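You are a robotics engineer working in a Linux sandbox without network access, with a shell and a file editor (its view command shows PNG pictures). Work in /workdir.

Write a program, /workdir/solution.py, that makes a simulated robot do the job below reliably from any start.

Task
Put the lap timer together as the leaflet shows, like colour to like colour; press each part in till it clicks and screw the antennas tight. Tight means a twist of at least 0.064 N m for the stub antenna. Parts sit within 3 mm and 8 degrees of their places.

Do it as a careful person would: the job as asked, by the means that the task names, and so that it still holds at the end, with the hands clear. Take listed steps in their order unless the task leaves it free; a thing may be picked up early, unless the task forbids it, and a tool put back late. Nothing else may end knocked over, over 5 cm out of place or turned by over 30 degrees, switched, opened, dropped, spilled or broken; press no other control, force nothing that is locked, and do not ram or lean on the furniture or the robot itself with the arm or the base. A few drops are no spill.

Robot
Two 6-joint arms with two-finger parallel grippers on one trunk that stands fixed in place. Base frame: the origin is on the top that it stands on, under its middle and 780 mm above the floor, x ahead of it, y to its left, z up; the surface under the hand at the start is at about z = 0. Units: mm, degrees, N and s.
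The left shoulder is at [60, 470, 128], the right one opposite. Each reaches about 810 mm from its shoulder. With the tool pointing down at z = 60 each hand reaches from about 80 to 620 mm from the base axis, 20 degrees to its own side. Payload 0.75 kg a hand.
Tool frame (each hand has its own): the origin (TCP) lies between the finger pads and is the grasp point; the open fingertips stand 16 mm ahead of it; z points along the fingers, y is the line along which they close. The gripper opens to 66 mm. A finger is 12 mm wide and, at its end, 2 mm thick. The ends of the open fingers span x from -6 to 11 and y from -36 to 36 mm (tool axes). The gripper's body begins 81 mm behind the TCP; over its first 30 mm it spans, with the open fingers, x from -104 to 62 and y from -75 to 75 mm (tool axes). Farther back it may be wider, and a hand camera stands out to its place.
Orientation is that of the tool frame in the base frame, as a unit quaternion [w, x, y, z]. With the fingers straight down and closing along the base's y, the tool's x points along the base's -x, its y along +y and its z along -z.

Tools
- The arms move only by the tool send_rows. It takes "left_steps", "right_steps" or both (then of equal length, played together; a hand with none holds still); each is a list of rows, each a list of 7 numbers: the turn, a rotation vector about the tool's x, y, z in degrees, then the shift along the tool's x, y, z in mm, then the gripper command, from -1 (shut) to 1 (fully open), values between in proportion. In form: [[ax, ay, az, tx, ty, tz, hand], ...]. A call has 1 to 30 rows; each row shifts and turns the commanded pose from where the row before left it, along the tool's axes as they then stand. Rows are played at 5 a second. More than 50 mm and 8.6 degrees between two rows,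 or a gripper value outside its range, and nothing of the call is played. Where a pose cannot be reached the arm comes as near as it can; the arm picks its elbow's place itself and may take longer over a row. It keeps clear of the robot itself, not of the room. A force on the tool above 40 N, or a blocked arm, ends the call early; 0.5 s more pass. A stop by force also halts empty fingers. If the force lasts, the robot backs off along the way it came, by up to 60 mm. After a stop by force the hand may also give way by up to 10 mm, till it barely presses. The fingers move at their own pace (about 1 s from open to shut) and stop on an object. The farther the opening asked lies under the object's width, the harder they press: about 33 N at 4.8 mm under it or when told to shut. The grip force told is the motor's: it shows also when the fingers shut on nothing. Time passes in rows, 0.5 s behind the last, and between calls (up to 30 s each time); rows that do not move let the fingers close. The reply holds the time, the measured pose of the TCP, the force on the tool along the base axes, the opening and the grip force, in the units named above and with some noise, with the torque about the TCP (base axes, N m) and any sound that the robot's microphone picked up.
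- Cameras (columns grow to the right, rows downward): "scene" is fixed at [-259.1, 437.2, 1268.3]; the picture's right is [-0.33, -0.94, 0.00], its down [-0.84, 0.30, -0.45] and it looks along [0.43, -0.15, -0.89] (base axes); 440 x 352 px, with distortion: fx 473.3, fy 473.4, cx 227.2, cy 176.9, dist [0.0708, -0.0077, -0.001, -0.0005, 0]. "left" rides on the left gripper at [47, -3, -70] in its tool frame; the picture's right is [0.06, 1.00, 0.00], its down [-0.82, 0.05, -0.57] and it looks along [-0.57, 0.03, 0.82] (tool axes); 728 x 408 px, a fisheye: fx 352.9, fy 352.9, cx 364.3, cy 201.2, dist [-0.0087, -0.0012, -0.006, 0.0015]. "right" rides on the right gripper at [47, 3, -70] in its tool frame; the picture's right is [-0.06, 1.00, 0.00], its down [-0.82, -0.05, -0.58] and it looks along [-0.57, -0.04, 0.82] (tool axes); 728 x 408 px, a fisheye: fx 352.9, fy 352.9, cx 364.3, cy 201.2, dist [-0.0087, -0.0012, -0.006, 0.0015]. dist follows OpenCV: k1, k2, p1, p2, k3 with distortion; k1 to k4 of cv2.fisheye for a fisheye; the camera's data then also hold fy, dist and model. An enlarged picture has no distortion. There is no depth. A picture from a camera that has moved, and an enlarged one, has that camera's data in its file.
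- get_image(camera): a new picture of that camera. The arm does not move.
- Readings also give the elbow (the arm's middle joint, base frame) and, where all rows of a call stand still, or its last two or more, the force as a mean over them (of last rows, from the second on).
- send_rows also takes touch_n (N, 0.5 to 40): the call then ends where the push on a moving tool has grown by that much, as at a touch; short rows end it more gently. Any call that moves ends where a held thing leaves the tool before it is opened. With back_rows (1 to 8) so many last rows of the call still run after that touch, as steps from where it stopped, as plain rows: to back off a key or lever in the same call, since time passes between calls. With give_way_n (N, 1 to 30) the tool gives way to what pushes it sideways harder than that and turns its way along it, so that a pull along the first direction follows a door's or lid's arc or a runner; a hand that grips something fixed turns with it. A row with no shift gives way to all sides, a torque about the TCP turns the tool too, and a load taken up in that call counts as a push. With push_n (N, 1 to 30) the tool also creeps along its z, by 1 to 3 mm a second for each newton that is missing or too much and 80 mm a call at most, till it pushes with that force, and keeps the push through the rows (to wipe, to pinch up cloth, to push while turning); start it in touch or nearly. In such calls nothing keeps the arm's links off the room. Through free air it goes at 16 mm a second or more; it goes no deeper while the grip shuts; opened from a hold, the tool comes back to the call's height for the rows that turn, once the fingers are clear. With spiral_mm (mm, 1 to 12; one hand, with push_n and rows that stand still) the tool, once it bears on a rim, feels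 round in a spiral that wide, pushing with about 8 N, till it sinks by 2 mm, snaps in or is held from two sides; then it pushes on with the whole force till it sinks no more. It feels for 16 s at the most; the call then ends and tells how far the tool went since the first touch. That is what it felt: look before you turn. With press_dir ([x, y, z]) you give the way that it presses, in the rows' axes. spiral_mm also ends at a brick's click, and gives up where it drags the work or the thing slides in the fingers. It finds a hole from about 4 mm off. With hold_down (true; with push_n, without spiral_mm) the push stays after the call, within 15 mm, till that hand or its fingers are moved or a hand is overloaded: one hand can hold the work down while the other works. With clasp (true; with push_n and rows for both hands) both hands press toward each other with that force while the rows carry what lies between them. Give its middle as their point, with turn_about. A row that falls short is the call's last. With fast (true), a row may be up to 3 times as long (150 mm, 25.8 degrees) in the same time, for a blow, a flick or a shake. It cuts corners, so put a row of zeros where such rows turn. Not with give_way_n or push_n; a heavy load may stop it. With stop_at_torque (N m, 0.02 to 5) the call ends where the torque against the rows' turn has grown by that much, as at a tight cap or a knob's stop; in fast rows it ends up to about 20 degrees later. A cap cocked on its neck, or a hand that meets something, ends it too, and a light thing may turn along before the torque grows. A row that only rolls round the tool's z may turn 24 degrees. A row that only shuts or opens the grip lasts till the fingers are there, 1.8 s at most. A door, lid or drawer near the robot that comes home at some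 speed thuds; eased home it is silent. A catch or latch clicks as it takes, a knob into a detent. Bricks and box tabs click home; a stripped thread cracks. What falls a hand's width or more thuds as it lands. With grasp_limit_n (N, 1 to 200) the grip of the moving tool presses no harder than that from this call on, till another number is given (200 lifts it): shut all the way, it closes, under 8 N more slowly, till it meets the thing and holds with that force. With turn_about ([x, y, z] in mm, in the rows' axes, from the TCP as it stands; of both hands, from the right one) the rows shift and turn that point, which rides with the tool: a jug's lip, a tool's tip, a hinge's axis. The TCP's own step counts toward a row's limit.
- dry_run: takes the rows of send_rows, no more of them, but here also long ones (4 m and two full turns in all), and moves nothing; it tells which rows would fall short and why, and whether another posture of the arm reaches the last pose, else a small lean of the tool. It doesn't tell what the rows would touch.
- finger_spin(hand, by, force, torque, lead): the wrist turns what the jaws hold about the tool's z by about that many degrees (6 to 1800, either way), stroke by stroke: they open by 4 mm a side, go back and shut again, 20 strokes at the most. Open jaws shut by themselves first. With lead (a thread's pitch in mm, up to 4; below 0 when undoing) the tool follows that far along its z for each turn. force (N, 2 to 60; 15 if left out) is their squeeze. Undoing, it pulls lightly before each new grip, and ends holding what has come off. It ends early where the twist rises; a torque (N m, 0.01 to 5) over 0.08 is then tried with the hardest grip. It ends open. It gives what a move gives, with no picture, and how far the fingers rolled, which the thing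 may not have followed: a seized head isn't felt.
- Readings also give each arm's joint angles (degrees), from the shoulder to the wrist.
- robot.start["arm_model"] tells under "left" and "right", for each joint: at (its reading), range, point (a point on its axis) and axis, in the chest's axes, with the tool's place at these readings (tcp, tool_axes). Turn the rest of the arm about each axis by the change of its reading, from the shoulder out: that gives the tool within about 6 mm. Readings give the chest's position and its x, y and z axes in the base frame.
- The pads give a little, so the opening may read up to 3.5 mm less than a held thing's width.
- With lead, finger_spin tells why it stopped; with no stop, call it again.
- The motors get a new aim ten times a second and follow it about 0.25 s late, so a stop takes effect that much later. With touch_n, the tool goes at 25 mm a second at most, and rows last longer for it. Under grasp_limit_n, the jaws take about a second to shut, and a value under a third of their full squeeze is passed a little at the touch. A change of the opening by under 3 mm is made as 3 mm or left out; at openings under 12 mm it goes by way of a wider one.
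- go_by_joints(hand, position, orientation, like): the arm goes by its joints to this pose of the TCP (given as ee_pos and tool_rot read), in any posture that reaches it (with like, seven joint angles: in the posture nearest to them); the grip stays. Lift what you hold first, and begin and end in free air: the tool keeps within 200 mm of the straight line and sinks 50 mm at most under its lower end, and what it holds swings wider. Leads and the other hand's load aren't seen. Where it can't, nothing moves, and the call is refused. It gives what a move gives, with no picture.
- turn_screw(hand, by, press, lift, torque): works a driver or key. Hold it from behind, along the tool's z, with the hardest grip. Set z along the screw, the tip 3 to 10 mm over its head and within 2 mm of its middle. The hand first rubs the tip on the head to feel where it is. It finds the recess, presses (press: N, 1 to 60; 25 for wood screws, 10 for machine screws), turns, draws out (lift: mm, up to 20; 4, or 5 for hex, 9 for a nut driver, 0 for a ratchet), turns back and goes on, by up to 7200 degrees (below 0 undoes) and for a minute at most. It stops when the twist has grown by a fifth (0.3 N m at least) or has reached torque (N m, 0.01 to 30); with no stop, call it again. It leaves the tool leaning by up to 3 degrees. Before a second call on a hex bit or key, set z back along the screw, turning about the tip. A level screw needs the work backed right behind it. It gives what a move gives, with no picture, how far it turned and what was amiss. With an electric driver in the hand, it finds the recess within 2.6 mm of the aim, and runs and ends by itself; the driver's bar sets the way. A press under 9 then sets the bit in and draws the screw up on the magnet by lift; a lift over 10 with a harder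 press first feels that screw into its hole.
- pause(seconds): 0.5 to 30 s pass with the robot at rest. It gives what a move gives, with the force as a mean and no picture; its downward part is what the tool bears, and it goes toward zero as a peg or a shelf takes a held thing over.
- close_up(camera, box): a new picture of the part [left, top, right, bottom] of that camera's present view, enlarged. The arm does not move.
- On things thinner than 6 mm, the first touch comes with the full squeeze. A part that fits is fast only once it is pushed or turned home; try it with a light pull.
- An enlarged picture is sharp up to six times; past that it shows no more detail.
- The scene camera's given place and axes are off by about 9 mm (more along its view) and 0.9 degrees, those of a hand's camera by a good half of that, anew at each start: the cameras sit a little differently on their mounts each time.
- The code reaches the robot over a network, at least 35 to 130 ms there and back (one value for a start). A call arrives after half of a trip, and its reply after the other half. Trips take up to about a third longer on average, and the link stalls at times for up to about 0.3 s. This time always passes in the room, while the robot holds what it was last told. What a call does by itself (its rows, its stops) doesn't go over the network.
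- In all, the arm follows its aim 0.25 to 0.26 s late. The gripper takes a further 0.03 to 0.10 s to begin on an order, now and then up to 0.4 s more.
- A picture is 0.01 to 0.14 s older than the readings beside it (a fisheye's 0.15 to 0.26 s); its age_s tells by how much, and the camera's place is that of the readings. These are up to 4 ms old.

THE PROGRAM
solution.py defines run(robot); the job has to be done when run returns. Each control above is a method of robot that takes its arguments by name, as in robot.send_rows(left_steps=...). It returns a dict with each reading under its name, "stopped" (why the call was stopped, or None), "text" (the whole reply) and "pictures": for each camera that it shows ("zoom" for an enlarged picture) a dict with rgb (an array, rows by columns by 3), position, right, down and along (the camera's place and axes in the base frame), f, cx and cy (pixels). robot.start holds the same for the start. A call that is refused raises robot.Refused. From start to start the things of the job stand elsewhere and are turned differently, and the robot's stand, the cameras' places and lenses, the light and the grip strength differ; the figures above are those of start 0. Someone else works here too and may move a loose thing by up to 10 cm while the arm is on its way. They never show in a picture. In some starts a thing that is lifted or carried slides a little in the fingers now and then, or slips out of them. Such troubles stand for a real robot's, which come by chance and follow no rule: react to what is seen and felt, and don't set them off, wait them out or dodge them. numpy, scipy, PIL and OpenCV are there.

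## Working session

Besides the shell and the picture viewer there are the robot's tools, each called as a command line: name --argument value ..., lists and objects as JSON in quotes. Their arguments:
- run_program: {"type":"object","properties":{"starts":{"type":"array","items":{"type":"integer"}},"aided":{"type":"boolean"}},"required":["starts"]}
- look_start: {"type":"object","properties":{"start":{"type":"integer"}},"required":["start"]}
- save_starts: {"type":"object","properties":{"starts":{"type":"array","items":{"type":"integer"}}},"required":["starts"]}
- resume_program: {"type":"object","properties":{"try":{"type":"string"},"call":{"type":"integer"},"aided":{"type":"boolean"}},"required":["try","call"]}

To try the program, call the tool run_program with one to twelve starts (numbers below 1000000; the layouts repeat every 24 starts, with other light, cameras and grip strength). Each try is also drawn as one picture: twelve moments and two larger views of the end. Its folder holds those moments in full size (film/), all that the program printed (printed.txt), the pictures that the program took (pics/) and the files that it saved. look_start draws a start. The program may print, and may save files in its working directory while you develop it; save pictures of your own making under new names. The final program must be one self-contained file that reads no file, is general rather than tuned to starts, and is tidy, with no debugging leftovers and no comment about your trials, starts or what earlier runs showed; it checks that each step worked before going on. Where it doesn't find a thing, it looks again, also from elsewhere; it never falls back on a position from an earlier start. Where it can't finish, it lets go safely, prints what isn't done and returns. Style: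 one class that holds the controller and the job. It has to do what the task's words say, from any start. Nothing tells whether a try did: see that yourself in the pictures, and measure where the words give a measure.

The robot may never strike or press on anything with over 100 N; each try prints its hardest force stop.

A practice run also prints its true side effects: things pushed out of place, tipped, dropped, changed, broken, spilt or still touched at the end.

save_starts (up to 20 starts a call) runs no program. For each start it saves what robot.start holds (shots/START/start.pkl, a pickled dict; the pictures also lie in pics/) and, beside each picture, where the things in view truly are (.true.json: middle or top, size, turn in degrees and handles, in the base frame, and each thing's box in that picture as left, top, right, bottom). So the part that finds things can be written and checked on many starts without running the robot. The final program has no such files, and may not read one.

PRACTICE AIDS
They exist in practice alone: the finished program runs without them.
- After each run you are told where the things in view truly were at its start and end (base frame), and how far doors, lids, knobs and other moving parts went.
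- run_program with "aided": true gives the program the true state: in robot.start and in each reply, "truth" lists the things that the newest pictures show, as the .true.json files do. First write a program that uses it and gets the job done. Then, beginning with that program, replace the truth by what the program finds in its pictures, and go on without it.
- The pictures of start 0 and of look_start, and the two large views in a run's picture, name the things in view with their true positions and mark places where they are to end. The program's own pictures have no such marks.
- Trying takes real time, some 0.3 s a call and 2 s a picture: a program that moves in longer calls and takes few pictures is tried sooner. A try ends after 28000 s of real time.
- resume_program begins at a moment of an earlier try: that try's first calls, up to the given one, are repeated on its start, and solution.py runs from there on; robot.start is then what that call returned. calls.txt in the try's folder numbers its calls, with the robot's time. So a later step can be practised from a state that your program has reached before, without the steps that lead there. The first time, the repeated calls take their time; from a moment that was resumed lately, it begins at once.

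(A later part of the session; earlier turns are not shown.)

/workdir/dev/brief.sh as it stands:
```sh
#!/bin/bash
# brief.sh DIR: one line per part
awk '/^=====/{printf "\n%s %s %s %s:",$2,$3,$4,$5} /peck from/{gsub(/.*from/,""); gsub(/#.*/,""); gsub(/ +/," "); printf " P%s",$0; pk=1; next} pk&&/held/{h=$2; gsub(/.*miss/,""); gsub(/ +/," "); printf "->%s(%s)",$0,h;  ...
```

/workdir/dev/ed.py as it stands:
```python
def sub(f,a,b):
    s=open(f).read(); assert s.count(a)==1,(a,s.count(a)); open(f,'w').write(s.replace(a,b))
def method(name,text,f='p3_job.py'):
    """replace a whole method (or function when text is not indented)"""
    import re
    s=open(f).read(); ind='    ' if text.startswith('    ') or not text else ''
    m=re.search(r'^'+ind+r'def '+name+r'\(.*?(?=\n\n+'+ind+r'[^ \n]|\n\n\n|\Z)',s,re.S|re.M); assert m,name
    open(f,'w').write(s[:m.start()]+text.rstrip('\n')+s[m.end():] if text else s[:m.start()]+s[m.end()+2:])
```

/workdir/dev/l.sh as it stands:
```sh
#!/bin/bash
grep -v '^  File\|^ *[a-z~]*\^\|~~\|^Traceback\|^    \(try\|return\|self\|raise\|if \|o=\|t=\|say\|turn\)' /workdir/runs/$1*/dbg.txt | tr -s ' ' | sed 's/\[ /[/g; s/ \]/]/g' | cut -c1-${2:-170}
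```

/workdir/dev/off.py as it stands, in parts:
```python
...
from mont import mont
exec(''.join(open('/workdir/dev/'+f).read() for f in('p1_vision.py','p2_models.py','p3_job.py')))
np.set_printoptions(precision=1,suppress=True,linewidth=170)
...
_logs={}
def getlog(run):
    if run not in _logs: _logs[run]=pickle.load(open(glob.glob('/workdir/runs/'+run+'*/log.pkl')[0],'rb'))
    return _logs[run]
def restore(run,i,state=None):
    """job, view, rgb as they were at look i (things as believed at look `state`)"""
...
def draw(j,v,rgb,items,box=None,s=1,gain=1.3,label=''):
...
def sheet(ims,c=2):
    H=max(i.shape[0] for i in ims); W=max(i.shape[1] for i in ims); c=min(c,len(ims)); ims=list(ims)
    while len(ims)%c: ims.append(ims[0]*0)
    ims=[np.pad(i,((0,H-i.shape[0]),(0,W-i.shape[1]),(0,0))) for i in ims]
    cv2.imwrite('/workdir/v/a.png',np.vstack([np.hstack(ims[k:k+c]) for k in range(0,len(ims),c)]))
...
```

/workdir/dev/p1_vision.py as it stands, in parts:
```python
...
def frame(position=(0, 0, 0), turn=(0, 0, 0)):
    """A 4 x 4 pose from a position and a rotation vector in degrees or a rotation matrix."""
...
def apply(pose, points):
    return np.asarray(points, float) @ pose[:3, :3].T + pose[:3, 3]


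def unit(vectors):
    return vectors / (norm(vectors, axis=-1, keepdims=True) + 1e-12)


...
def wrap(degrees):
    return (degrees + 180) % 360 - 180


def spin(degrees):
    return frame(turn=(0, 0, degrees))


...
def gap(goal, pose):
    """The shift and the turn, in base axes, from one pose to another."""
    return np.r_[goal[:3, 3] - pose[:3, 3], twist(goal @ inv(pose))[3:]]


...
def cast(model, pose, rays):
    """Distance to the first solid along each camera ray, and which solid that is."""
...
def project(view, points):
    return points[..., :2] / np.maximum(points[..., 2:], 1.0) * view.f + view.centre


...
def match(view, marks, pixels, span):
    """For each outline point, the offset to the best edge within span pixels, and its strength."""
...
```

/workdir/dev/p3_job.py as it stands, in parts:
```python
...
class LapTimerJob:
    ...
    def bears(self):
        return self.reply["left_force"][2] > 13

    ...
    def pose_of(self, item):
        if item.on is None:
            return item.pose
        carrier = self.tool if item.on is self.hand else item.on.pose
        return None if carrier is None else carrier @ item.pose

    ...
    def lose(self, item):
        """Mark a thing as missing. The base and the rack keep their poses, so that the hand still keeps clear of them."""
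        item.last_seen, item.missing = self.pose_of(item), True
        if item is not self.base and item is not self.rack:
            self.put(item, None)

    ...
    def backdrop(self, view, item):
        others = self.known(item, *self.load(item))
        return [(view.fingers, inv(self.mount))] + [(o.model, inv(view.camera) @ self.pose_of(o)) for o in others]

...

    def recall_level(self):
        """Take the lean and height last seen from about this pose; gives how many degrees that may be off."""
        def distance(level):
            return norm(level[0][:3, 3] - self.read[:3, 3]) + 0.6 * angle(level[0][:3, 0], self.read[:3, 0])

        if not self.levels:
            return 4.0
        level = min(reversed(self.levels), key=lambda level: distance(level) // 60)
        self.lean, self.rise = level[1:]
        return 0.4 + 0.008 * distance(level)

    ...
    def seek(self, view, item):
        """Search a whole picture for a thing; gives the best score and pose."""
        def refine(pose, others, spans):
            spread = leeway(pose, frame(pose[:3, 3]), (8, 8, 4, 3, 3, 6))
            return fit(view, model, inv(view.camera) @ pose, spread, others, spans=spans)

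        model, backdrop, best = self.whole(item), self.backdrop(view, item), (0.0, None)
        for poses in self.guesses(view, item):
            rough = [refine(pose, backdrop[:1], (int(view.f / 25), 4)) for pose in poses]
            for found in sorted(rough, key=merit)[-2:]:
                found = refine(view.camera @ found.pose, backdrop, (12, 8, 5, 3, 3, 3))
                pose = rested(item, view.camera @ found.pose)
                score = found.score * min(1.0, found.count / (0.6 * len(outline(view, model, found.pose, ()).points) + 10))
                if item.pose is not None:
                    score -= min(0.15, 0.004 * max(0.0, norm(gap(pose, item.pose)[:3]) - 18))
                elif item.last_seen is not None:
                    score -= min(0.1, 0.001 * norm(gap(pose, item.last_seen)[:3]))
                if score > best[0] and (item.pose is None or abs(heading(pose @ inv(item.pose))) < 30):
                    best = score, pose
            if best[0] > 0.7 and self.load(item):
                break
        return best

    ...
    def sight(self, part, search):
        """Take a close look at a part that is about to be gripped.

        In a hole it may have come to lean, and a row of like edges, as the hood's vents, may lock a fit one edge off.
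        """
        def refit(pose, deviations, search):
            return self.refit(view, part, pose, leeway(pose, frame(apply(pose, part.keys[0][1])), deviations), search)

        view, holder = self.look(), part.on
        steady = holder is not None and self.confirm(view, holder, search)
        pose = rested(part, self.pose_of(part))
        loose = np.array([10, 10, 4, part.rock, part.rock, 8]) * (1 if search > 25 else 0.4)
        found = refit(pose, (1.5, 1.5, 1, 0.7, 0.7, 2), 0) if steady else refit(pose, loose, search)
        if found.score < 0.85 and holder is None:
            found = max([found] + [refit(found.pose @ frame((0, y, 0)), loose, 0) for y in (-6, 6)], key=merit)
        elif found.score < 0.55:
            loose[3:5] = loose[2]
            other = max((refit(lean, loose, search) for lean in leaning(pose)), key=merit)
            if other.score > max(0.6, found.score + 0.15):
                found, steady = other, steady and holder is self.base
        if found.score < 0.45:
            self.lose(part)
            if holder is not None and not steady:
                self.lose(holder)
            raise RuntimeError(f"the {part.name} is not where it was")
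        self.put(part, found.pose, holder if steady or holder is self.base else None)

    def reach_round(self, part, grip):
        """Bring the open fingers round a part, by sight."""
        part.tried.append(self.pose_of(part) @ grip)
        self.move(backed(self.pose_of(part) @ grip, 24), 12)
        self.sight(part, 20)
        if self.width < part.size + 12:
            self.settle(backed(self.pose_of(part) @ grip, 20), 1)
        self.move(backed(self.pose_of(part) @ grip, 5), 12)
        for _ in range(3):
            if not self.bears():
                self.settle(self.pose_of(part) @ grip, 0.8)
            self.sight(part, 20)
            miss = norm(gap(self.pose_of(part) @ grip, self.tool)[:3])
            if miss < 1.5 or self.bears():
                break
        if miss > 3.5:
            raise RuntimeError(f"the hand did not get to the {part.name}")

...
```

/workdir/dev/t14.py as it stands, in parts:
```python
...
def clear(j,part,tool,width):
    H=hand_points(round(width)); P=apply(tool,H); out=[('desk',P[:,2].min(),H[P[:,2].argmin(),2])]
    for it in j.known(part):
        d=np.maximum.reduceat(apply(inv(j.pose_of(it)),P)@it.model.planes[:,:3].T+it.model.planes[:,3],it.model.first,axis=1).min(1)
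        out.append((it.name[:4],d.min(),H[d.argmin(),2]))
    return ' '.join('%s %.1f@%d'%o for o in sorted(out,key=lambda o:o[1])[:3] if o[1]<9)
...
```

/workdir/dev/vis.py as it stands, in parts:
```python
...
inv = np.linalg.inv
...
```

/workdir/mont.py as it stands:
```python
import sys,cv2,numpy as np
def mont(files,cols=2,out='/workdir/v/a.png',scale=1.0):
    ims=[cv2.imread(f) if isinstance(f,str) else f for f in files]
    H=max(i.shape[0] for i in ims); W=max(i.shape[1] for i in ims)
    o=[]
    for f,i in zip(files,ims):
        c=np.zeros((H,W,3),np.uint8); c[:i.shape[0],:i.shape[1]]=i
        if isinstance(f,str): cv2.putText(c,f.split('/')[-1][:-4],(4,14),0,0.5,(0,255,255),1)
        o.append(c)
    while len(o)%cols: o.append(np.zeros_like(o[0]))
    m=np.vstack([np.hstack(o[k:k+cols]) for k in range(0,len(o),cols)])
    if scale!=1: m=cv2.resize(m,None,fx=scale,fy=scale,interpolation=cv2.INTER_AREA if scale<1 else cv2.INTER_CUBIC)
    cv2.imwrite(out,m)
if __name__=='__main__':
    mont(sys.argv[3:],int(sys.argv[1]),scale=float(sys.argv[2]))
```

```bash
cd /workdir/dev && cat > t31.py <<'E'
from off import *
run='044_start39'
ims=[]
for i in (65,66,71,76):
    j,v,rgb=restore(run,i,i+1 if i!=76 else i)
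    ims.append(draw(j,v,rgb,[j.parts[6],j.rack],s=0.7,gain=1.6,label='p%d'%i))
sheet(ims,2)
E
python3 t31.py
```

```text
Traceback (most recent call last):
  File "/workdir/dev/t31.py", line 6, in <module>
    ims.append(draw(j,v,rgb,[j.parts[6],j.rack],s=0.7,gain=1.6,label='p%d'%i))
               ~~~~^^^^^^^^^^^^^^^^^^^^^^^^^^^^^^^^^^^^^^^^^^^^^^^^^^^^^^^^^^
  File "/workdir/dev/off.py", line 40, in draw
    p=inv(v.camera)@j.pose_of(it); m=outline(v,j.whole(it),p,j.backdrop(v,it)); px=project(v,apply(p,m.points))
      ~~~~~~~~~~~~~^~~~~~~~~~~~~~
ValueError: matmul: Input operand 1 does not have enough dimensions (has 0, gufunc core with signature (n?,k),(k,m?)->(n?,m?) requires 1)
```

View /workdir/v/a.png

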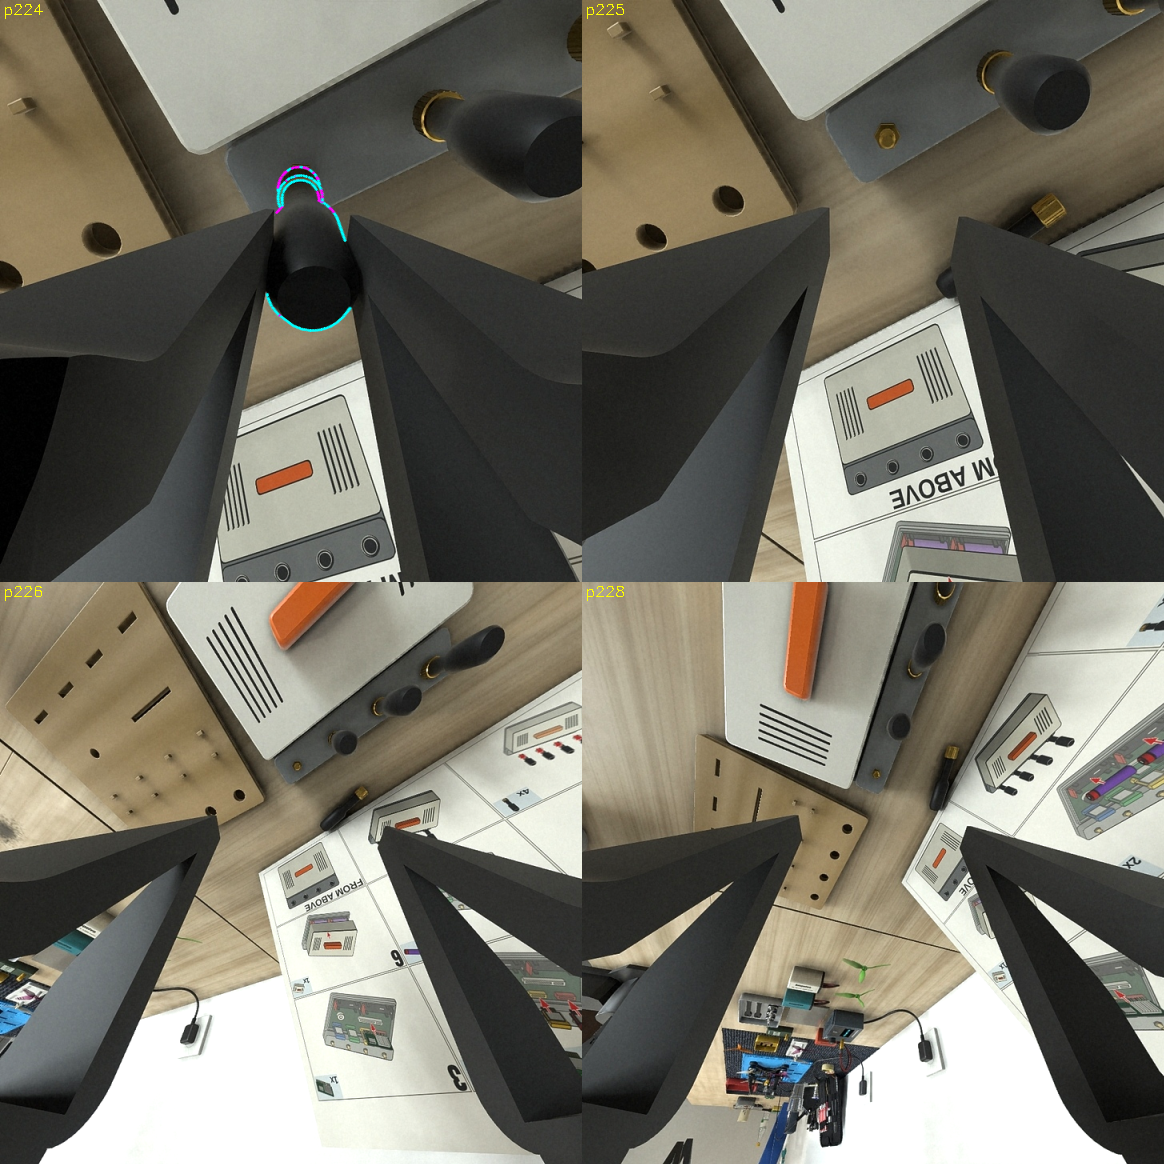

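```bash
cd /workdir/dev && cat > t31.py <<'E'
from off import *
run='044_start39'
ims=[]
for i in (64,66,71,76):
    j,v,rgb=restore(run,i)
    ims.append(draw(j,v,rgb,[j.parts[6],j.rack],s=0.6,gain=1.6,label='p%d'%i))
sheet(ims,2)
E
python3 t31.py
```

```text
(no output)
```

View /workdir/v/a.png

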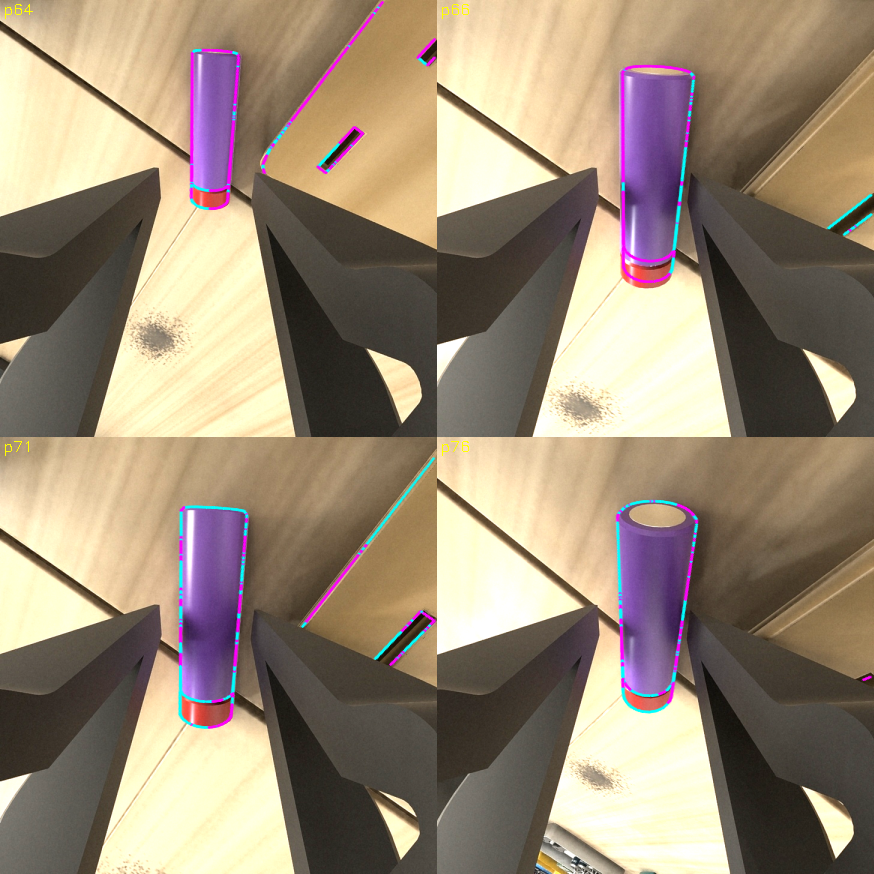

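```bash
cd /workdir/dev && for r in 37 53 54; do echo "#### $r"; ./l.sh 044_start$r 125 | awk '/===== cell/{f=1} /===== hood/{f=0} f' | grep -v 'held\|p[0-9]* base\|before\|pushed\|travelled' ; done
```

```text
#### 37
===== cell #230 p60
 grip cost 12 tool [288.4 108.2 35. -0.2 0.5 -91.4] open 40 0.1s
 p60 rack 0.64 514 [288.5 78.3 -0.] lean [-2.1 -0.1] rise 1.2 
 p61 seek cell 0.98 [287.7 111.4 19.6 0.1 4.1 179.3] 0s
 grip cost 44 tool [287.7 111. 32.6 -2.1 -2. -90.6] open 27 0.3s
 p62 sight 0.13/323 0.13/319 None
TROUBLE the cell is not where it was
===== cell #237 p63
 p63 rack 0.77 683 [287.5 77.5 0.5] lean [-1.6 -0.2] rise 0.8 
 p63 seek cell 0.90 [251.4 72.6 21.5 -0.1 0.5 -110.7] 0s
 grip cost 18 tool [252.3 72.2 32.5 0.3 0.4 -20.7] open 40 0.1s
 p64 rack 0.83 603 [289.2 77. 0.4] lean [-1.3 -0.6] rise 2.5 
 p65 seek cell 0.89 [253.8 72.3 21.2 1. -1.3 -110.9] 0s
 grip cost 20 tool [254.5 72. 32.3 -0.2 -1.4 -20.9] open 40 0.1s
 p66 sight 0.85/380 [254. 72.6 22.6 0.5 -0.6 -111.]
 p67 sight 0.86/464 [253.4 73.2 23.5 -0.4 0.7 -111.]
 p68 sight 0.84/552 0.60/535 [253.3 73.4 23.5 -0.4 0.7 -111.1]
 reached [-0.1 -0.3 -0.3]
 grip #252 t 343.7 tool [254.4 73.2 34. 0.3 0.8 -21.5] F [-0.07, -0.65, 3.8] T [0.15, -0.04, -0.03] w 17.0 elb 306.0
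 peck from [-0.2 -1.9 4.5] #264
 ! call 269 ['heard: snap', "stopped in row 16: touch"]
 seat 0.97 361 [-51.3 38.6 24.9 -1.2 -0. 0.1] off 1.5
===== cell #274 p74
 grip cost 227 SHOVE 119 tool [400.5 25.9 22. -9.5 -1.2 -178.6] open 0 7.8s
 p74 rack 0.54 335 [292.6 76.7 0.6] lean [-1. -0.3] rise 1.7 multi 0.54 
 p75 seek cell 0.81 [401.5 63.9 7.9 -0.2 0.3 1.2] 0s
 grip cost 552 SHOVE -99 tool [398.4 105.8 23.1 -9.9 -0.4 -178.5] open 0 8.2s
 p76 sight 0.65/350 0.70/369 [402.8 67.8 14.5 0.8 0.3 0.8]
 p77 sight 0.73/409 0.61/394 [402.8 67.5 13.2 1.4 0.3 0.5]
 p78 sight 0.71/258 0.77/248 [402.5 62.4 12.4 0.4 0.3 0.7]
 p79 sight 0.75/263 0.75/307 [402.6 67.5 12. -0.1 0.3 1.1]
 p80 sight 0.73/252 0.66/265 [402.4 62.6 11.8 -0.5 0.3 1.4]
 reached [0.5 5. 0.1]
TROUBLE the hand did not get to the cell
===== cell #310 p81
 grip cost 441 SHOVE -99 tool [399.2 104.6 26.8 -9.9 -1. -178.4] open 0 11.2s
 p81 rack 0.71 368 [291.3 77.8 0.5] lean [-1.1 -0.6] rise 2.1 
 p82 seek cell 0.67 [402.8 75.6 16.5 2.4 -6.5 179.5] 0s
 grip cost 380 SHOVE 139 tool [400.6 32.6 28.9 11.8 -6.5 179.3] open 0 8.7s
 p83 sight 0.56/391 0.58/392 [403.5 74.6 14.7 -2.3 3.1 -179.4]
 p84 sight 0.68/386 0.67/388 [401. 75.9 8.6 -2.3 3.1 -179.6]
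 BEARS [4.9, -5.8, 13.4] #328
 p85 sight 0.86/265 [403.4 74.5 12.2 -2.3 6.3 -178.6]
 reached [-0.3 0. 9.2]
TROUBLE the hand did not get to the cell
===== cell #330 p86
 grip cost 374 SHOVE 119 tool [402.4 31.5 24.6 -11.6 6.2 -178.] open 0 9.0s
 p86 rack 0.51 318 [293.6 75.2 1.3] lean [-1.1 -0.4] rise 1.6 multi 0.51 
 p87 seek cell 0.79 [406.2 64. 4.9 3.2 -2.3 0.1] 0s
 grip cost 556 SHOVE 119 tool [403.4 21.2 17.7 -5.8 4.9 -179.5] open 0 6.3s
 p88 sight 0.83/368 0.57/379 [407. 63.6 7.2 1.2 -2.3 0.5]
 p89 sight 0.85/344 0.64/342 [407.1 64.4 7.7 2.6 -2.3 -0.3]
 p90 sight 0.79/281 0.60/282 [407.2 64.9 7.4 3.3 -2.3 -0.7]
 reached [-0.4 -0.9 1.]
===== cell #372 p91
 grip cost 27 tool [406.5 185.5 18.5 -5.1 -8.6 -90.8] open 40 0.1s
 p91 rack 0.81 406 [290.3 81.5 -0.] lean [-1.1 -0.5] rise 0.8 
 p92 seek cell 0.81 [405.1 180.4 6.4 0.2 -0.4 1.7] 0s
 grip cost 66 tool [405. 182.1 19.4 -8.7 -9.7 -88.] open 27 0.3s
 p93 sight 0.89/357 [404.8 180.5 6.3 -0.8 -0.4 1.8]
 p94 sight 0.91/435 [405. 181. 6.7 -0.1 -0.4 1.9]
 p95 sight 0.82/510 0.82/510 [404.8 181.3 8.5 0.5 -0.4 1.9]
 p96 sight 0.83/503 0.83/503 [404.8 181.2 8.3 0.6 -0.4 1.9]
 reached [-0.4 0.4 0.1]
 grip #396 t 571.9 tool [404.6 182. 21.9 -8.4 -9.6 -87.5] F [2.57, -1.87, -0.68] T [0.18, 0.12, -0.09] w 17.0 elb 367.9
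 peck from [-0.1 -2.5 5.1] #410
 ! call 417 ['heard: snap', "stopped in row 20: touch"]
 seat 0.91 258 [-51.3 -38.7 24.6 2.4 -0. 0.7] off 1.1
#### 53
===== cell #210 p58
 grip cost 11 tool [200.3 155.8 16. 0.6 -1.1 65.] open 40 0.1s
 p58 rack 0.74 373 [328.1 85.9 -1.8] lean [-1. -0.5] rise 2.6 
 p59 seek cell 0.95 [201.6 164.5 5.4 1. 2.9 155.1] 0s
 grip cost 11 tool [202.2 165.7 16.4 -1.1 2.1 65.1] open 40 0.1s
 p60 sight 0.00/380 0.00/365 None
TROUBLE the cell is not where it was
===== cell #218 p61
 p61 rack 0.72 601 [329.5 88.2 -1.7] lean [-0.5 -0.7] rise -2.0 
 p61 seek cell 0.87 [156.2 207.8 5.5 0.5 -1. -134.8] 0s
 grip cost 9 tool [156.8 207.2 16.5 -0.3 -0.8 -44.8] open 40 0.1s
 p62 rack 0.83 487 [329. 91. -1.8] lean [-0.8 -1.] rise -1.3 
 p63 seek cell 0.95 [158.3 209.9 3.4 1.1 -2.8 -134.7] 0s
 grip cost 9 tool [158.7 209.5 14.4 -1. -2.2 -44.7] open 40 0.1s
 p64 sight 0.88/398 [157.4 210.4 4.9 0.9 -2.4 -134.8]
 p65 sight 0.86/482 [156.9 211.1 5.8 0.5 -1.5 -134.8]
 p66 sight 0.80/579 0.53/608 [156.2 211.6 6.5 0.4 -1.1 -134.9]
 reached [0.4 0.1 -0.7]
 grip #232 t 312.0 tool [156.9 211.1 15.7 -0.5 -0.8 -45.3] F [0.06, -0.57, 3.37] T [0.08, -0.02, -0.02] w 17.0 elb 410.9
 peck from [0.4 -2.3 5.] #244
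 ! call 249 ['heard: snap', "stopped in row 17: touch"]
 seat 0.96 371 [-51.3 38.4 25.1 -1.3 -0. -0.3] off 1.6
===== cell #254 p72
 grip cost 130 DETOUR tool [455.6 34.5 21.1 -8.5 11.7 73.2] open 27 5.7s
 p72 rack 0.11 319 [329. 91. -1.8] lean [-1.3 -0.5] rise 1.3 multi 0.11 FAILED
 p72 seek rack 0.74 [322.2 71.3 0.6 -0.5 1.5 -1.3] 3s
 p72 rack 0.76 380 [324.6 72.2 -1.3] lean [0.2 -1.2] rise 4.1 
 p73 seek cell 0.62 [441.8 1.1 8. -0. -0. -15.2] 0s
 grip cost 124 tool [444.6 4.9 20.1 -27.3 -9.6 -101.6] open 27 3.7s
 p74 sight 0.42/319 0.44/316 None
TROUBLE the cell is not where it was
===== cell #266 p75
 p75 rack 0.61 397 [325.9 74.3 -1.3] lean [0.3 -1.] rise 4.7 
 p75 seek cell 0.79 [442.4 2. 7.1 -0. 0.3 164.6] 0s
 grip cost 129 tool [445.6 7.6 18.4 -9. 25.8 74.9] open 27 4.0s
 p76 rack 0.70 343 [323.5 71.9 -1.2] lean [0.1 -1.7] rise 3.8 
 p77 seek cell 0.91 [439.4 -0.5 6.8 1. 2.3 164.9] 0s
 grip cost 136 tool [442.4 3.6 18.8 -29.2 -10.2 -101.2] open 27 5.1s
 p78 sight 0.81/371 0.82/376 [438.6 -0.4 6.9 0.9 1.3 164.8]
 p79 sight 0.74/435 0.61/442 [438. 0.1 7.4 0.8 1.2 164.6]
 p80 sight 0.68/523 0.51/537 [437.4 0.6 8. 0.8 0.5 164.4]
 BEARS [-6.1, 7.9, 14.6] #300
 p81 sight 0.69/518 0.49/536 [437.8 0.6 8. 0.8 0.5 164.4]
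 reached [0.3 -0.2 1.3]
 grip #302 t 439.9 tool [443.4 4.4 20.9 -28. -9.9 -102.1] F [-1.13, 2.54, 12.72] T [-0.11, -0.31, 0.04] w 17.0 elb 274.9
 peck from [-0.1 -2. 5.] #315
 ! call 320 ['heard: snap', "stopped in row 22: touch"]
 seat 1.00 317 [-51.6 -39.5 24.2 1.2 8. 0.7] off 0.9
#### 54
===== cell #267 p69
 grip cost 11 tool [181.6 188.2 16.2 0.4 -1.6 -65.3] open 40 0.1s
 p69 rack 0.83 359 [273.7 74.7 2.1] lean [2.6 0.6] rise -2.4 
 p70 seek cell 0.00 None 0s
 p70 seek cell 0.00 None 0s
TROUBLE the cell is not where it was
===== cell #272 p71
 p71 rack 0.81 508 [271.8 73.5 1.5] lean [2.5 0.6] rise -2.4 
 p71 seek cell 0.74 [146. 70.4 6.8 1.6 -0.3 -19.6] 0s
 grip cost 51 tool [148.9 67.9 19.3 -9.3 16.4 -108.5] open 27 0.2s
 p72 rack 0.83 568 [269.3 72.5 1.6] lean [2.3 0.6] rise -3.1 
 p73 seek cell 0.95 [142. 68.8 4.9 -1.2 0.6 -20.4] 0s
 grip cost 45 tool [143.5 67.5 17.8 -6.9 7.2 -110.3] open 27 0.2s
 p74 sight 0.89/325 [143.5 69.5 6.5 -0.4 0.5 -20.2]
 p75 sight 0.86/397 [144. 69.9 8.1 -0.3 0.4 -20.2]
 p76 sight 0.72/472 0.73/473 [144.6 70.7 9.3 -0.3 0.4 -20.]
 p77 sight 0.73/463 0.73/464 [144.8 70.4 9.3 -0.2 0.4 -20.]
 reached [0.1 -0.2 -0.3]
 grip #295 t 418.0 tool [147.6 69.1 21.9 -5.5 7.4 -109.6] F [1.63, -5.51, -0.57] T [-0.19, -0.03, 0.07] w 16.8 elb 307.0
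 peck from [-0.1 -2.1 4.9] #309
 ! call 314 ['heard: snap', "stopped in row 19: touch"]
 seat 0.89 249 [-51.4 39.4 24.1 2.6 -8. -0.4] off 0.7
===== cell #319 p83
 grip cost 11 tool [175.5 201.8 19. -0.7 -0.9 -67.4] open 40 0.1s
 p83 rack 0.87 351 [274.8 74.9 2.1] lean [2.5 0.4] rise -2.2 
 p84 seek cell 0.91 [174.7 202.2 6.2 1.1 -3.9 -154.5] 0s
 grip cost 11 tool [174.9 201.8 17.2 -1.6 -2.7 -64.5] open 40 0.1s
 p85 sight 0.93/342 [174.8 202.2 6.7 0.8 -3. -154.3]
 p86 sight 0.93/411 [175.1 202.1 7.2 0.9 -3.1 -154.1]
 p87 sight 0.94/479 [175.3 201.9 7.8 0.9 -3.3 -154.]
 reached [-0.2 0.9 -0.6]
 grip #333 t 468.5 tool [174.2 200.8 17.7 -1.3 -2.2 -64.] F [0.41, -0.79, 5.27] T [0.25, 0.05, -0.07] w 16.8 elb 409.9
 peck from [-0.4 -2.1 4.7] #344
 ! call 349 ['heard: snap', "stopped in row 19: touch"]
 seat 0.99 321 [-51.4 -39.5 24.6 -0.7 0. -0.2] off 1.2
```

```bash
cd /workdir/dev && cat > t31.py <<'E'
from off import *
ims=[]
for run,i,k in (('044_start53',73,7),('044_start53',74,7),('044_start37',75,7),('044_start37',78,7),('044_start37',82,7),('044_start37',85,7)):
    j,v,rgb=restore(run,i,i+1 if i in(73,75,82) else i)
    ims.append(draw(j,v,rgb,[j.parts[k]],s=0.55,gain=1.3,label=run[-2:]+' p%d'%i))
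sheet(ims,3)
E
python3 t31.py
```

```text
(no output)
```

View /workdir/v/a.png

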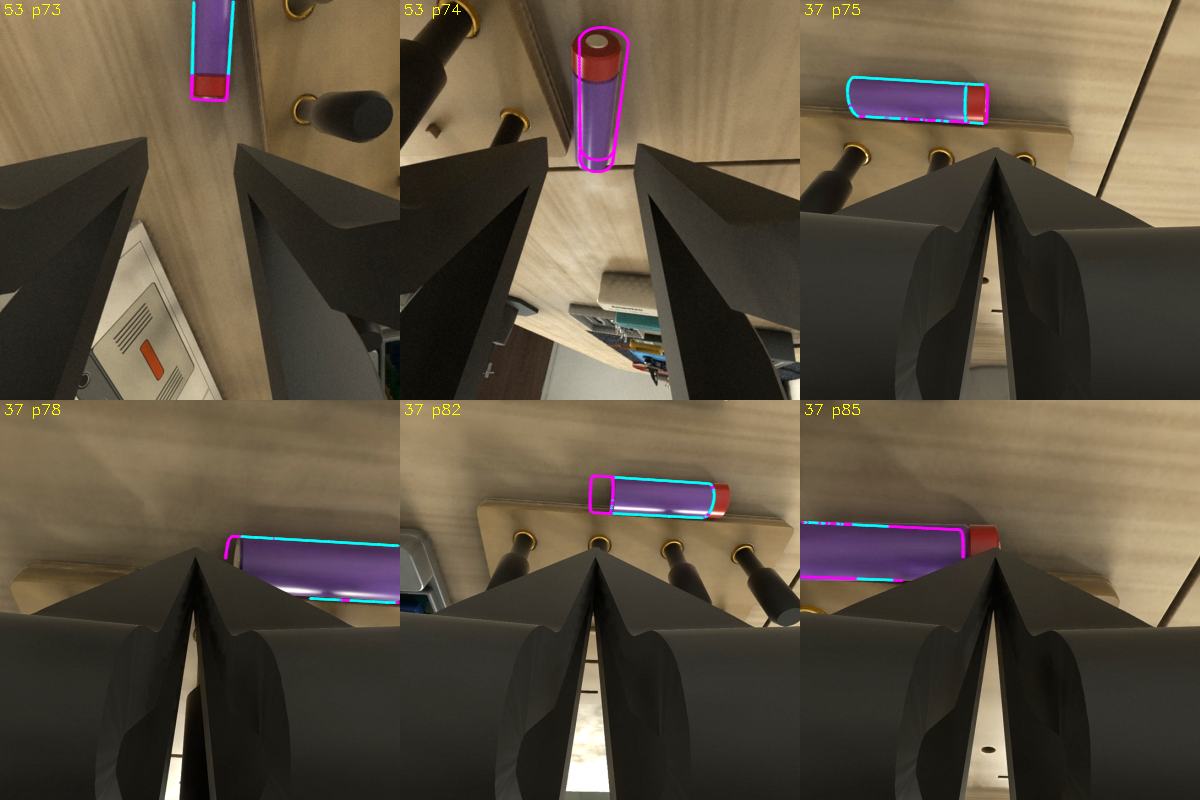

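```bash
cd /workdir/dev && cat > e.py <<'E'
from ed import *
sub('p3_job.py','''    def recall_level(self):''','''    def right_way_round(self, view, part, pose):
        """Whether a cell in this pose is red at its red end and only there, as far as its ends are in view."""
        pose = inv(view.camera) @ pose
        side = 9 * unit(inv(pose)[:3, 3] * (1, 0, 1))
        for end in (-1, 1) if part.name == "cell" else ():
            points = np.array([apply(pose @ frame((0, end * y, 0), (0, a, 0)), side) for y, a in product((25, 27, 29), (-35, 0, 35))])
            pixels = project(view, points)
            seen = ((pixels > 0) & (pixels < view.size - 1)).all(1)
            for model, other in self.backdrop(view, part):
                seen &= cast(model, other, unit(points))[0] > norm(points, axis=1) - 3
            hue, saturation, _ = view.hsv[pixels[seen, 1].astype(int), pixels[seen, 0].astype(int)].T
            if len(hue) > 4 and (np.mean((np.abs(wrap(hue)) < 18) & (saturation > 0.45)) > 0.3) != (end < 0):
                return False
        return True

    def recall_level(self):''')
sub('p3_job.py','''            for found in sorted(rough, key=merit)[-2:]:
                found = refine''','''            rough = [found for found in sorted(rough, key=merit)[-10:] if self.right_way_round(view, item, view.camera @ found.pose)]
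            for found in rough[-2:]:
                found = refine''')
sub('p3_job.py','''        if found.score < 0.45:
            self.lose(part)
            if holder''','''        if found.score < 0.45 or not self.right_way_round(view, part, found.pose):
            self.lose(part)
            if holder''')
sub('p3_job.py','''            miss = norm(gap(self.pose_of(part) @ grip, self.tool)[:3])
            if miss < 1.5 or self.bears():
                break
        if miss > 3.5:''','''            miss = gap(self.pose_of(part) @ grip, self.tool)[:3]
            if norm(miss) < 1.5 or self.bears():
                break
        if norm(miss * (0.7, 0.7, 1)) > 3.5:''')
E
python3 e.py; cat > t32.py <<'E'
from off import *
import off,re,os
n=bad=both=0
for d in sorted(glob.glob('/workdir/runs/04[24]_*')+glob.glob('/workdir/runs/03[67]_*')):
    run=os.path.basename(d); name=None
    if not os.path.exists(d+'/log.pkl'): continue
    for l in open(d+'/dbg.txt'):
        if l.startswith('====='): name=l.split()[1]
        m=re.match(r' +p(\d+) (sight|seek cell)',l)
        if m and name=='cell' and 'None' not in l:
            i=int(m[1]); log=getlog(run+'/..//'+run)if 0 else None
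            try: j,v,rgb=restore(run+'/../'+run,i,i+1)
            except Exception as e: print(run,i,e); continue
            k=6 if j.parts[6].on is not j.base else 7; c=j.parts[k]
            if c.on is not None or c.pose is None: continue
            n+=1; a=j.right_way_round(v,c,c.pose); b=j.right_way_round(v,c,c.pose@spin(180))
            if not a or b: print(run,l.strip()[:90],a,b)
    off._logs.clear()
print(n)
E
python3 t32.py
```

```text
036_start37 p98 sight 0.86/97 [399.9  64.4  11.9  -1.4  -0.6  -0.5] True True
036_start37 108 list index out of range
042_start53 p63 seek cell 0.68 [440.8  -3.4   8.6  -0.    0.  -15.1] 1s False True
042_start53 p64 sight 0.71/401 0.56/407 [435.8 -10.2   8.5  -1.    0.2 -15.5] False False
042_start53 p65 sight 0.72/446 0.55/450 [435.8 -10.5   9.2  -1.1   0.2 -15.4] False False
042_start53 p66 sight 0.61/570 0.46/577 [435.3  -9.8  10.3  -1.2   0.2 -15.5] False False
042_start61 p93 sight 0.67/254 0.56/251 [404.6  64.6   9.1   1.2   1.4   0.6] True True
044_start37 p79 sight 0.75/263 0.75/307 [402.6  67.5  12.   -0.1   0.3   1.1] True True
044_start37 p82 seek cell 0.67 [402.8  75.6  16.5   2.4  -6.5 179.5] 0s False False
044_start37 p83 sight 0.56/391 0.58/392 [ 403.5   74.6   14.7   -2.3    3.1 -179.4] False False
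044_start37 p84 sight 0.68/386 0.67/388 [ 401.    75.9    8.6   -2.3    3.1 -179.6] False False
044_start53 p73 seek cell 0.62 [441.8   1.1   8.   -0.   -0.  -15.2] 0s False True
511
```

```bash
cd /workdir/dev && for r in 29 39 40 47 52 54 59; do echo "## $r"; ./brief.sh /workdir/runs/044_start$r | grep -E '(P.*){3}' | sed 's/ seat.*off/ off/; s/\[ /[/g; s/ \]/]/g; s/ h -*[0-9.]*(/(/g' | cut -c1-330; done
```

```text
## 29
beeper #165 p46 : F P [-0.1 0.1 1.2] -> [0. -0.2 -0.3](0.99) P [0.2 -0.3 1.7] -> [0.9 -0.8 0.4](0.99) P [0.3 -0. 1.8] -> [0.4 -0.2 -0.](0.99) P [-0.8 -0.3 1.9] -> [-0.6 -0. -3.6](0.98) snap off 0.5
## 39
beeper #166 p48 : P [0.9 0.3 1.9] -> [1.2 -1. 0.6](0.98) P [0.6 0.1 1.3] -> [0.9 0.4 0.5](0.99) P [0.8 0.2 1.7] -> [1.1 -0.5 0.5](0.99) P [-1.2 -0.2 1.1] -> [-0.8 0.4 -3.](0.99) snap off 0.4
## 40
antenna #570 p127 : P [0.3 0.3 0.9] -> [0.6 0.7 -1.5](0.93) P [-0.7 -0.1 0.5] -> [0.8 -1.1 -1.5](0.92) P [0.4 -0. 2.] -> [2.3 -0.4 -1.3](0.93) P [-1.4 0.6 1.5] -> [0.6 -1.2 -1.4](0.93) P [-0.1 1.3 1.4] -> [0.2 -0. -2.3](0.95) 220 219 220 219 161T 2T off 1.0
## 47
antenna #563 p129 : P [0.9 0.7 1.3] -> [1.4 -0.4 -1.7](0.94) P [-0.1 0.3 1.8] -> [3.5 -1. -1.4](0.88) P [-0.3 0.2 1.7] -> [0.6 -1.4 -1.3](0.90) P [-0.6 1. 1.7] -> [-0.7 -0.7 -2.1](0.92) 220 219 219 220 166T 3T off 0.7
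## 52
antenna #345 p93 : P [-0.4 0.1 2.3] -> [1.6 -0.3 -0.8](0.85) P [0.3 0.1 1.1] -> [0.7 -0.1 -0.6](0.88) P [0.7 -0.3 0.9] -> [1.8 -0.1 -0.2](0.86) P [-0.4 -0.1 1.4] -> [0.2 0.5 -1.1](0.90) 220 220 220 220 145T 20T off 0.7
antenna #446 p110 : P [0.3 -0.2 1.6] -> [1.3 0.9 -0.4](0.90) P [-0.6 0.2 1.6] -> [1.9 -0.1 -0.2](0.92) P [1.1 0.7 2.1] -> [2.9 -0.5 -0.5](0.91) P [-0.9 0.2 2.2] -> [-0. -1. -1.1](0.93) 220 220 220 220 143T 12T off 0.5
## 54
blue card #115 p30: P [-0.3 -0.2 1.7] -> [-0.1 -0.1 -1.3](0.90) P [0.6 -0.3 1.5] -> [-0. -0.1 -1.3](0.85) P [1.7 -0.1 1.4] -> [-0.3 -0. -2.](0.60) snap off 0.5
antenna #571 p132 : P [0.3 -0.3 1.5] -> [0.2 -1.5 -0.7](0.91) P [-0.1 0.5 1.6] -> [-1.8 0.7 -0.5](0.99) P [0.8 -0.9 0.8] -> [-0.6 -0.2 -3.7](0.97) 219 220 220 220 163T 4T off 0.6
## 59
beeper #216 p56 : F P [0.2 -0.1 1.2] -> [0.3 0.5 -0.9](1.00) P [-0.4 1.2 2.3] -> [-0.1 0.1 -1.1](1.00) P [1.1 0.1 1.7] -> [1.6 1.4 -0.9](1.00) P [-0.8 0.1 1.3] -> [-0.9 -0.4 -2.2](1.00) snap off 0.1
antenna #424 p106 : P [-0.5 -1. 1.5] -> [0.4 -0.9 -0.2](0.74) P [0. 0.6 1.2] -> [1.9 -1.3 -0.](0.73) P [1.2 -0.5 1.9] -> [-0.7 -0. -4.7](0.84) 219 219 220 220 148T 4T off 0.6
antenna #681 p152 : P [1.7 -0.4 2.4] -> [0.4 -1.7 -1.8](0.86) P [0.4 0.3 2.] -> [1.2 0.1 -1.8](0.87) P [0.5 0.2 1.9] -> [0.2 0.1 -3.3](0.88) 220 219 220 220 166T 2T off 0.6
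```

```bash
cd /workdir/dev && cat > t33.py <<'E'
import re,glob,sys,numpy as np
np.set_printoptions(precision=2,suppress=True,linewidth=170)
P={}
for f in sorted(sum((glob.glob('/workdir/runs/%s*/dbg.txt'%a) for a in sys.argv[1:]),[])):
    cur=[];name=None
    def flush():
        for k,p in enumerate(cur): P.setdefault(name,[]).append(p[:2]+[k==len(cur)-1,k])
    for l in open(f):
        if l.startswith('====='): flush(); cur=[]; name=l.split('#')[0].split()[-1]
        v=lambda s:np.array(re.search(r'\[(.*?)\]',s)[1].split(),float)
        if 'peck from' in l: cur.append([v(l)])
        elif 'held' in l and 'miss' in l and cur and len(cur[-1])==1: cur[-1].append(v(l.split('miss')[1]))
    flush()
for n in ('card','processor','beeper','antenna'):
    A=P[n]; ok=np.array([a[2] for a in A]); s=np.array([a[0] for a in A]); e=np.array([a[1] for a in A]); first=np.array([a[3]==0 for a in A])
    print(n,len(A),'first ok %.2f'%ok[first].mean())
    for t,m in (('ok',ok),('fail',~ok)):
        if m.any(): print('  ',t,m.sum(),'start',s[m].mean(0),s[m].std(0),'end',e[m].mean(0),e[m].std(0))
    for lo,hi in ((-3,-.5),(-.5,0),(0,.5),(.5,3)):
        print('     ',lo,hi,*['%s %d/%d'%('xy'[k],ok[(s[:,k]>lo)&(s[:,k]<=hi)].sum(),((s[:,k]>lo)&(s[:,k]<=hi)).sum()) for k in (0,1)])
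E
python3 t33.py 044
```

```text
card 54 first ok 0.90
   ok 48 start [-0.03 -0.03  1.39] [0.56 0.43 0.53] end [-0.01 -0.   -2.25] [0.21 0.13 0.5 ]
   fail 6 start [0.13 0.03 1.48] [0.41 0.44 0.77] end [ 0.5  -0.47 -0.78] [0.89 0.71 0.57]
      -3 -0.5 x 7/8 y 4/4
      -0.5 0 x 25/26 y 25/30
      0 0.5 x 12/15 y 16/16
      0.5 3 x 4/5 y 3/4
processor 12 first ok 1.00
   ok 12 start [-0.02  0.02  1.37] [0.52 0.32 0.68] end [-0.26 -0.03 -2.6 ] [0.33 0.06 0.62]
      -3 -0.5 x 1/1 y 1/1
      -0.5 0 x 5/5 y 4/4
      0 0.5 x 6/6 y 7/7
      0.5 3 x 0/0 y 0/0
beeper 24 first ok 0.50
   ok 12 start [-0.28  0.02  1.27] [0.42 0.36 0.55] end [-0.38  0.1  -3.2 ] [0.41 0.39 0.59]
   fail 12 start [0.17 0.17 1.55] [0.68 0.37 0.51] end [ 0.3  -0.14 -0.08] [0.91 0.71 0.57]
      -3 -0.5 x 3/5 y 1/1
      -0.5 0 x 8/10 y 4/8
      0 0.5 x 1/5 y 6/13
      0.5 3 x 0/4 y 1/2
antenna 76 first ok 0.67
   ok 48 start [-0.07  0.11  1.44] [0.54 0.56 0.54] end [-0.15 -0.1  -3.03] [0.45 0.38 1.17]
   fail 28 start [0.07 0.12 1.51] [0.63 0.39 0.44] end [ 1.13 -0.45 -0.87] [0.95 0.74 0.58]
      -3 -0.5 x 9/15 y 6/8
      -0.5 0 x 23/30 y 16/23
      0 0.5 x 11/21 y 19/34
      0.5 3 x 5/10 y 7/11
```

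```bash
cd /workdir/dev && ./l.sh 044_start52 150 | grep -B3 -A2 'stroke (40' | head -30; grep -h 'stroke (40' /workdir/runs/044_*/dbg.txt | awk '{print $6,$7,$13}' | tr -d ']' | tr '\n' ';'
```

```text
 ! call 437 ['stopped in row 14: the torque grew by the amount asked']
 stroke (220, 12, 18, 0.05) 145 True w 14.8 T [0.04, -0.07, -0.21] [355.1 357.7 99.2 -0.2 0.1]
 ! call 441 ['stopped in row 12: the torque grew by the amount asked']
 stroke (40, 2, 28, 0.09) 20 True w 14.8 T [0.14, -0.16, -0.02] [354.8 356.8 99. 0.1 0.2]
 p109 base 0.77 186 [293.7 291.1 -1.1] lean [0.6 1.3] rise -0.1 
 seat 0.94 197 [62.2 66. 27.6 0. -0.6 0.] off 0.7
--
 ! call 538 ['stopped in row 14: the torque grew by the amount asked']
 stroke (220, 12, 18, 0.05) 143 True w 14.8 T [0.02, 0.05, -0.07] [354.8 311.9 92.6 0.7 0.1]
 ! call 542 ['stopped in row 8: the torque grew by the amount asked']
 stroke (40, 2, 28, 0.09) 12 True w 14.8 T [0.12, 0.0, -0.08] [354.9 311.8 92.6 0.5 -0.1]
 p126 base 0.80 191 [294. 291.7 -1.] lean [1.1 0.9] rise 0.7 
 seat 0.91 203 [62.3 21.9 27.7 0.4 -0.9 0.] off 0.5
--
 ! call 620 ['stopped in row 14: the torque grew by the amount asked']
 stroke (220, 12, 18, 0.05) 144 True w 14.8 T [0.07, 0.1, -0.13] [353.4 269.4 92.9 0.2 0.6]
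 ! call 624 ['stopped in row 12: the torque grew by the amount asked']
 stroke (40, 2, 28, 0.09) 19 True w 14.8 T [0.09, 0.02, -0.07] [352.9 269.7 92.9 0.4 0.6]
 p140 base 0.85 311 [291.7 292.2 -0.2] lean [0.7 1.3] rise -0.5 
 seat 0.89 203 [62.2 -22.2 27.5 0.1 -0.7 0.] off 0.7
--
 ! call 690 ['stopped in row 19: the torque grew by the amount asked']
 stroke (220, 12, 18, 0.05) 205 True w 14.8 T [0.03, 0.16, -0.1] [349.9 224.3 92.7 -0. 0.8]
 ! call 694 ['stopped in row 3: the torque grew by the amount asked']
 stroke (40, 2, 28, 0.09) 2 True w 14.4 T [-0.17, -0.06, -0.17] [350.8 225.7 92.5 0.6 0.5]
 p152 base 0.80 229 [289.9 292.2 -0.5] lean [0.7 1.2] rise -1.0 
 seat 0.89 202 [62.3 -66.1 27.4 -0.1 -0.8 -0.] off 0.8
10 True -0.14;20 True -0.07;9 True -0.02;2 True -0.06;5 True -0.02;3 True -0.08;4 True -0.14;4 True -0.03;6 True -0.1;2 True -0.1;11 True -0.16;2 True -0.16;4 True -0.01;5 True -0.09;4 True 0.0;2 True -0.15;1 True -0.13;1 True -0.1;2 True -0.14;9 True -0.12;2 True -0.16;3 True -0.05;18 True -0.14;3 True -0.07;3 True -0.13;7 True 0.01;8 True -0.04;6 True -0.17;20 True -0.02;12 True -0.08;19 True -0.07;2 True -0.17;6 True -0.02;3 True -0.12;7 True -0.02;2 True -0.11;2 True -0.13;7 True -0.04;4 True -0.1;17 True -0.12;17 True -0.06;17 True -0.05;4 True -0.11;2 True -0.13;4 True -0.04;5 True -0.04;5 True -0.07;2 True -0.07;
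```

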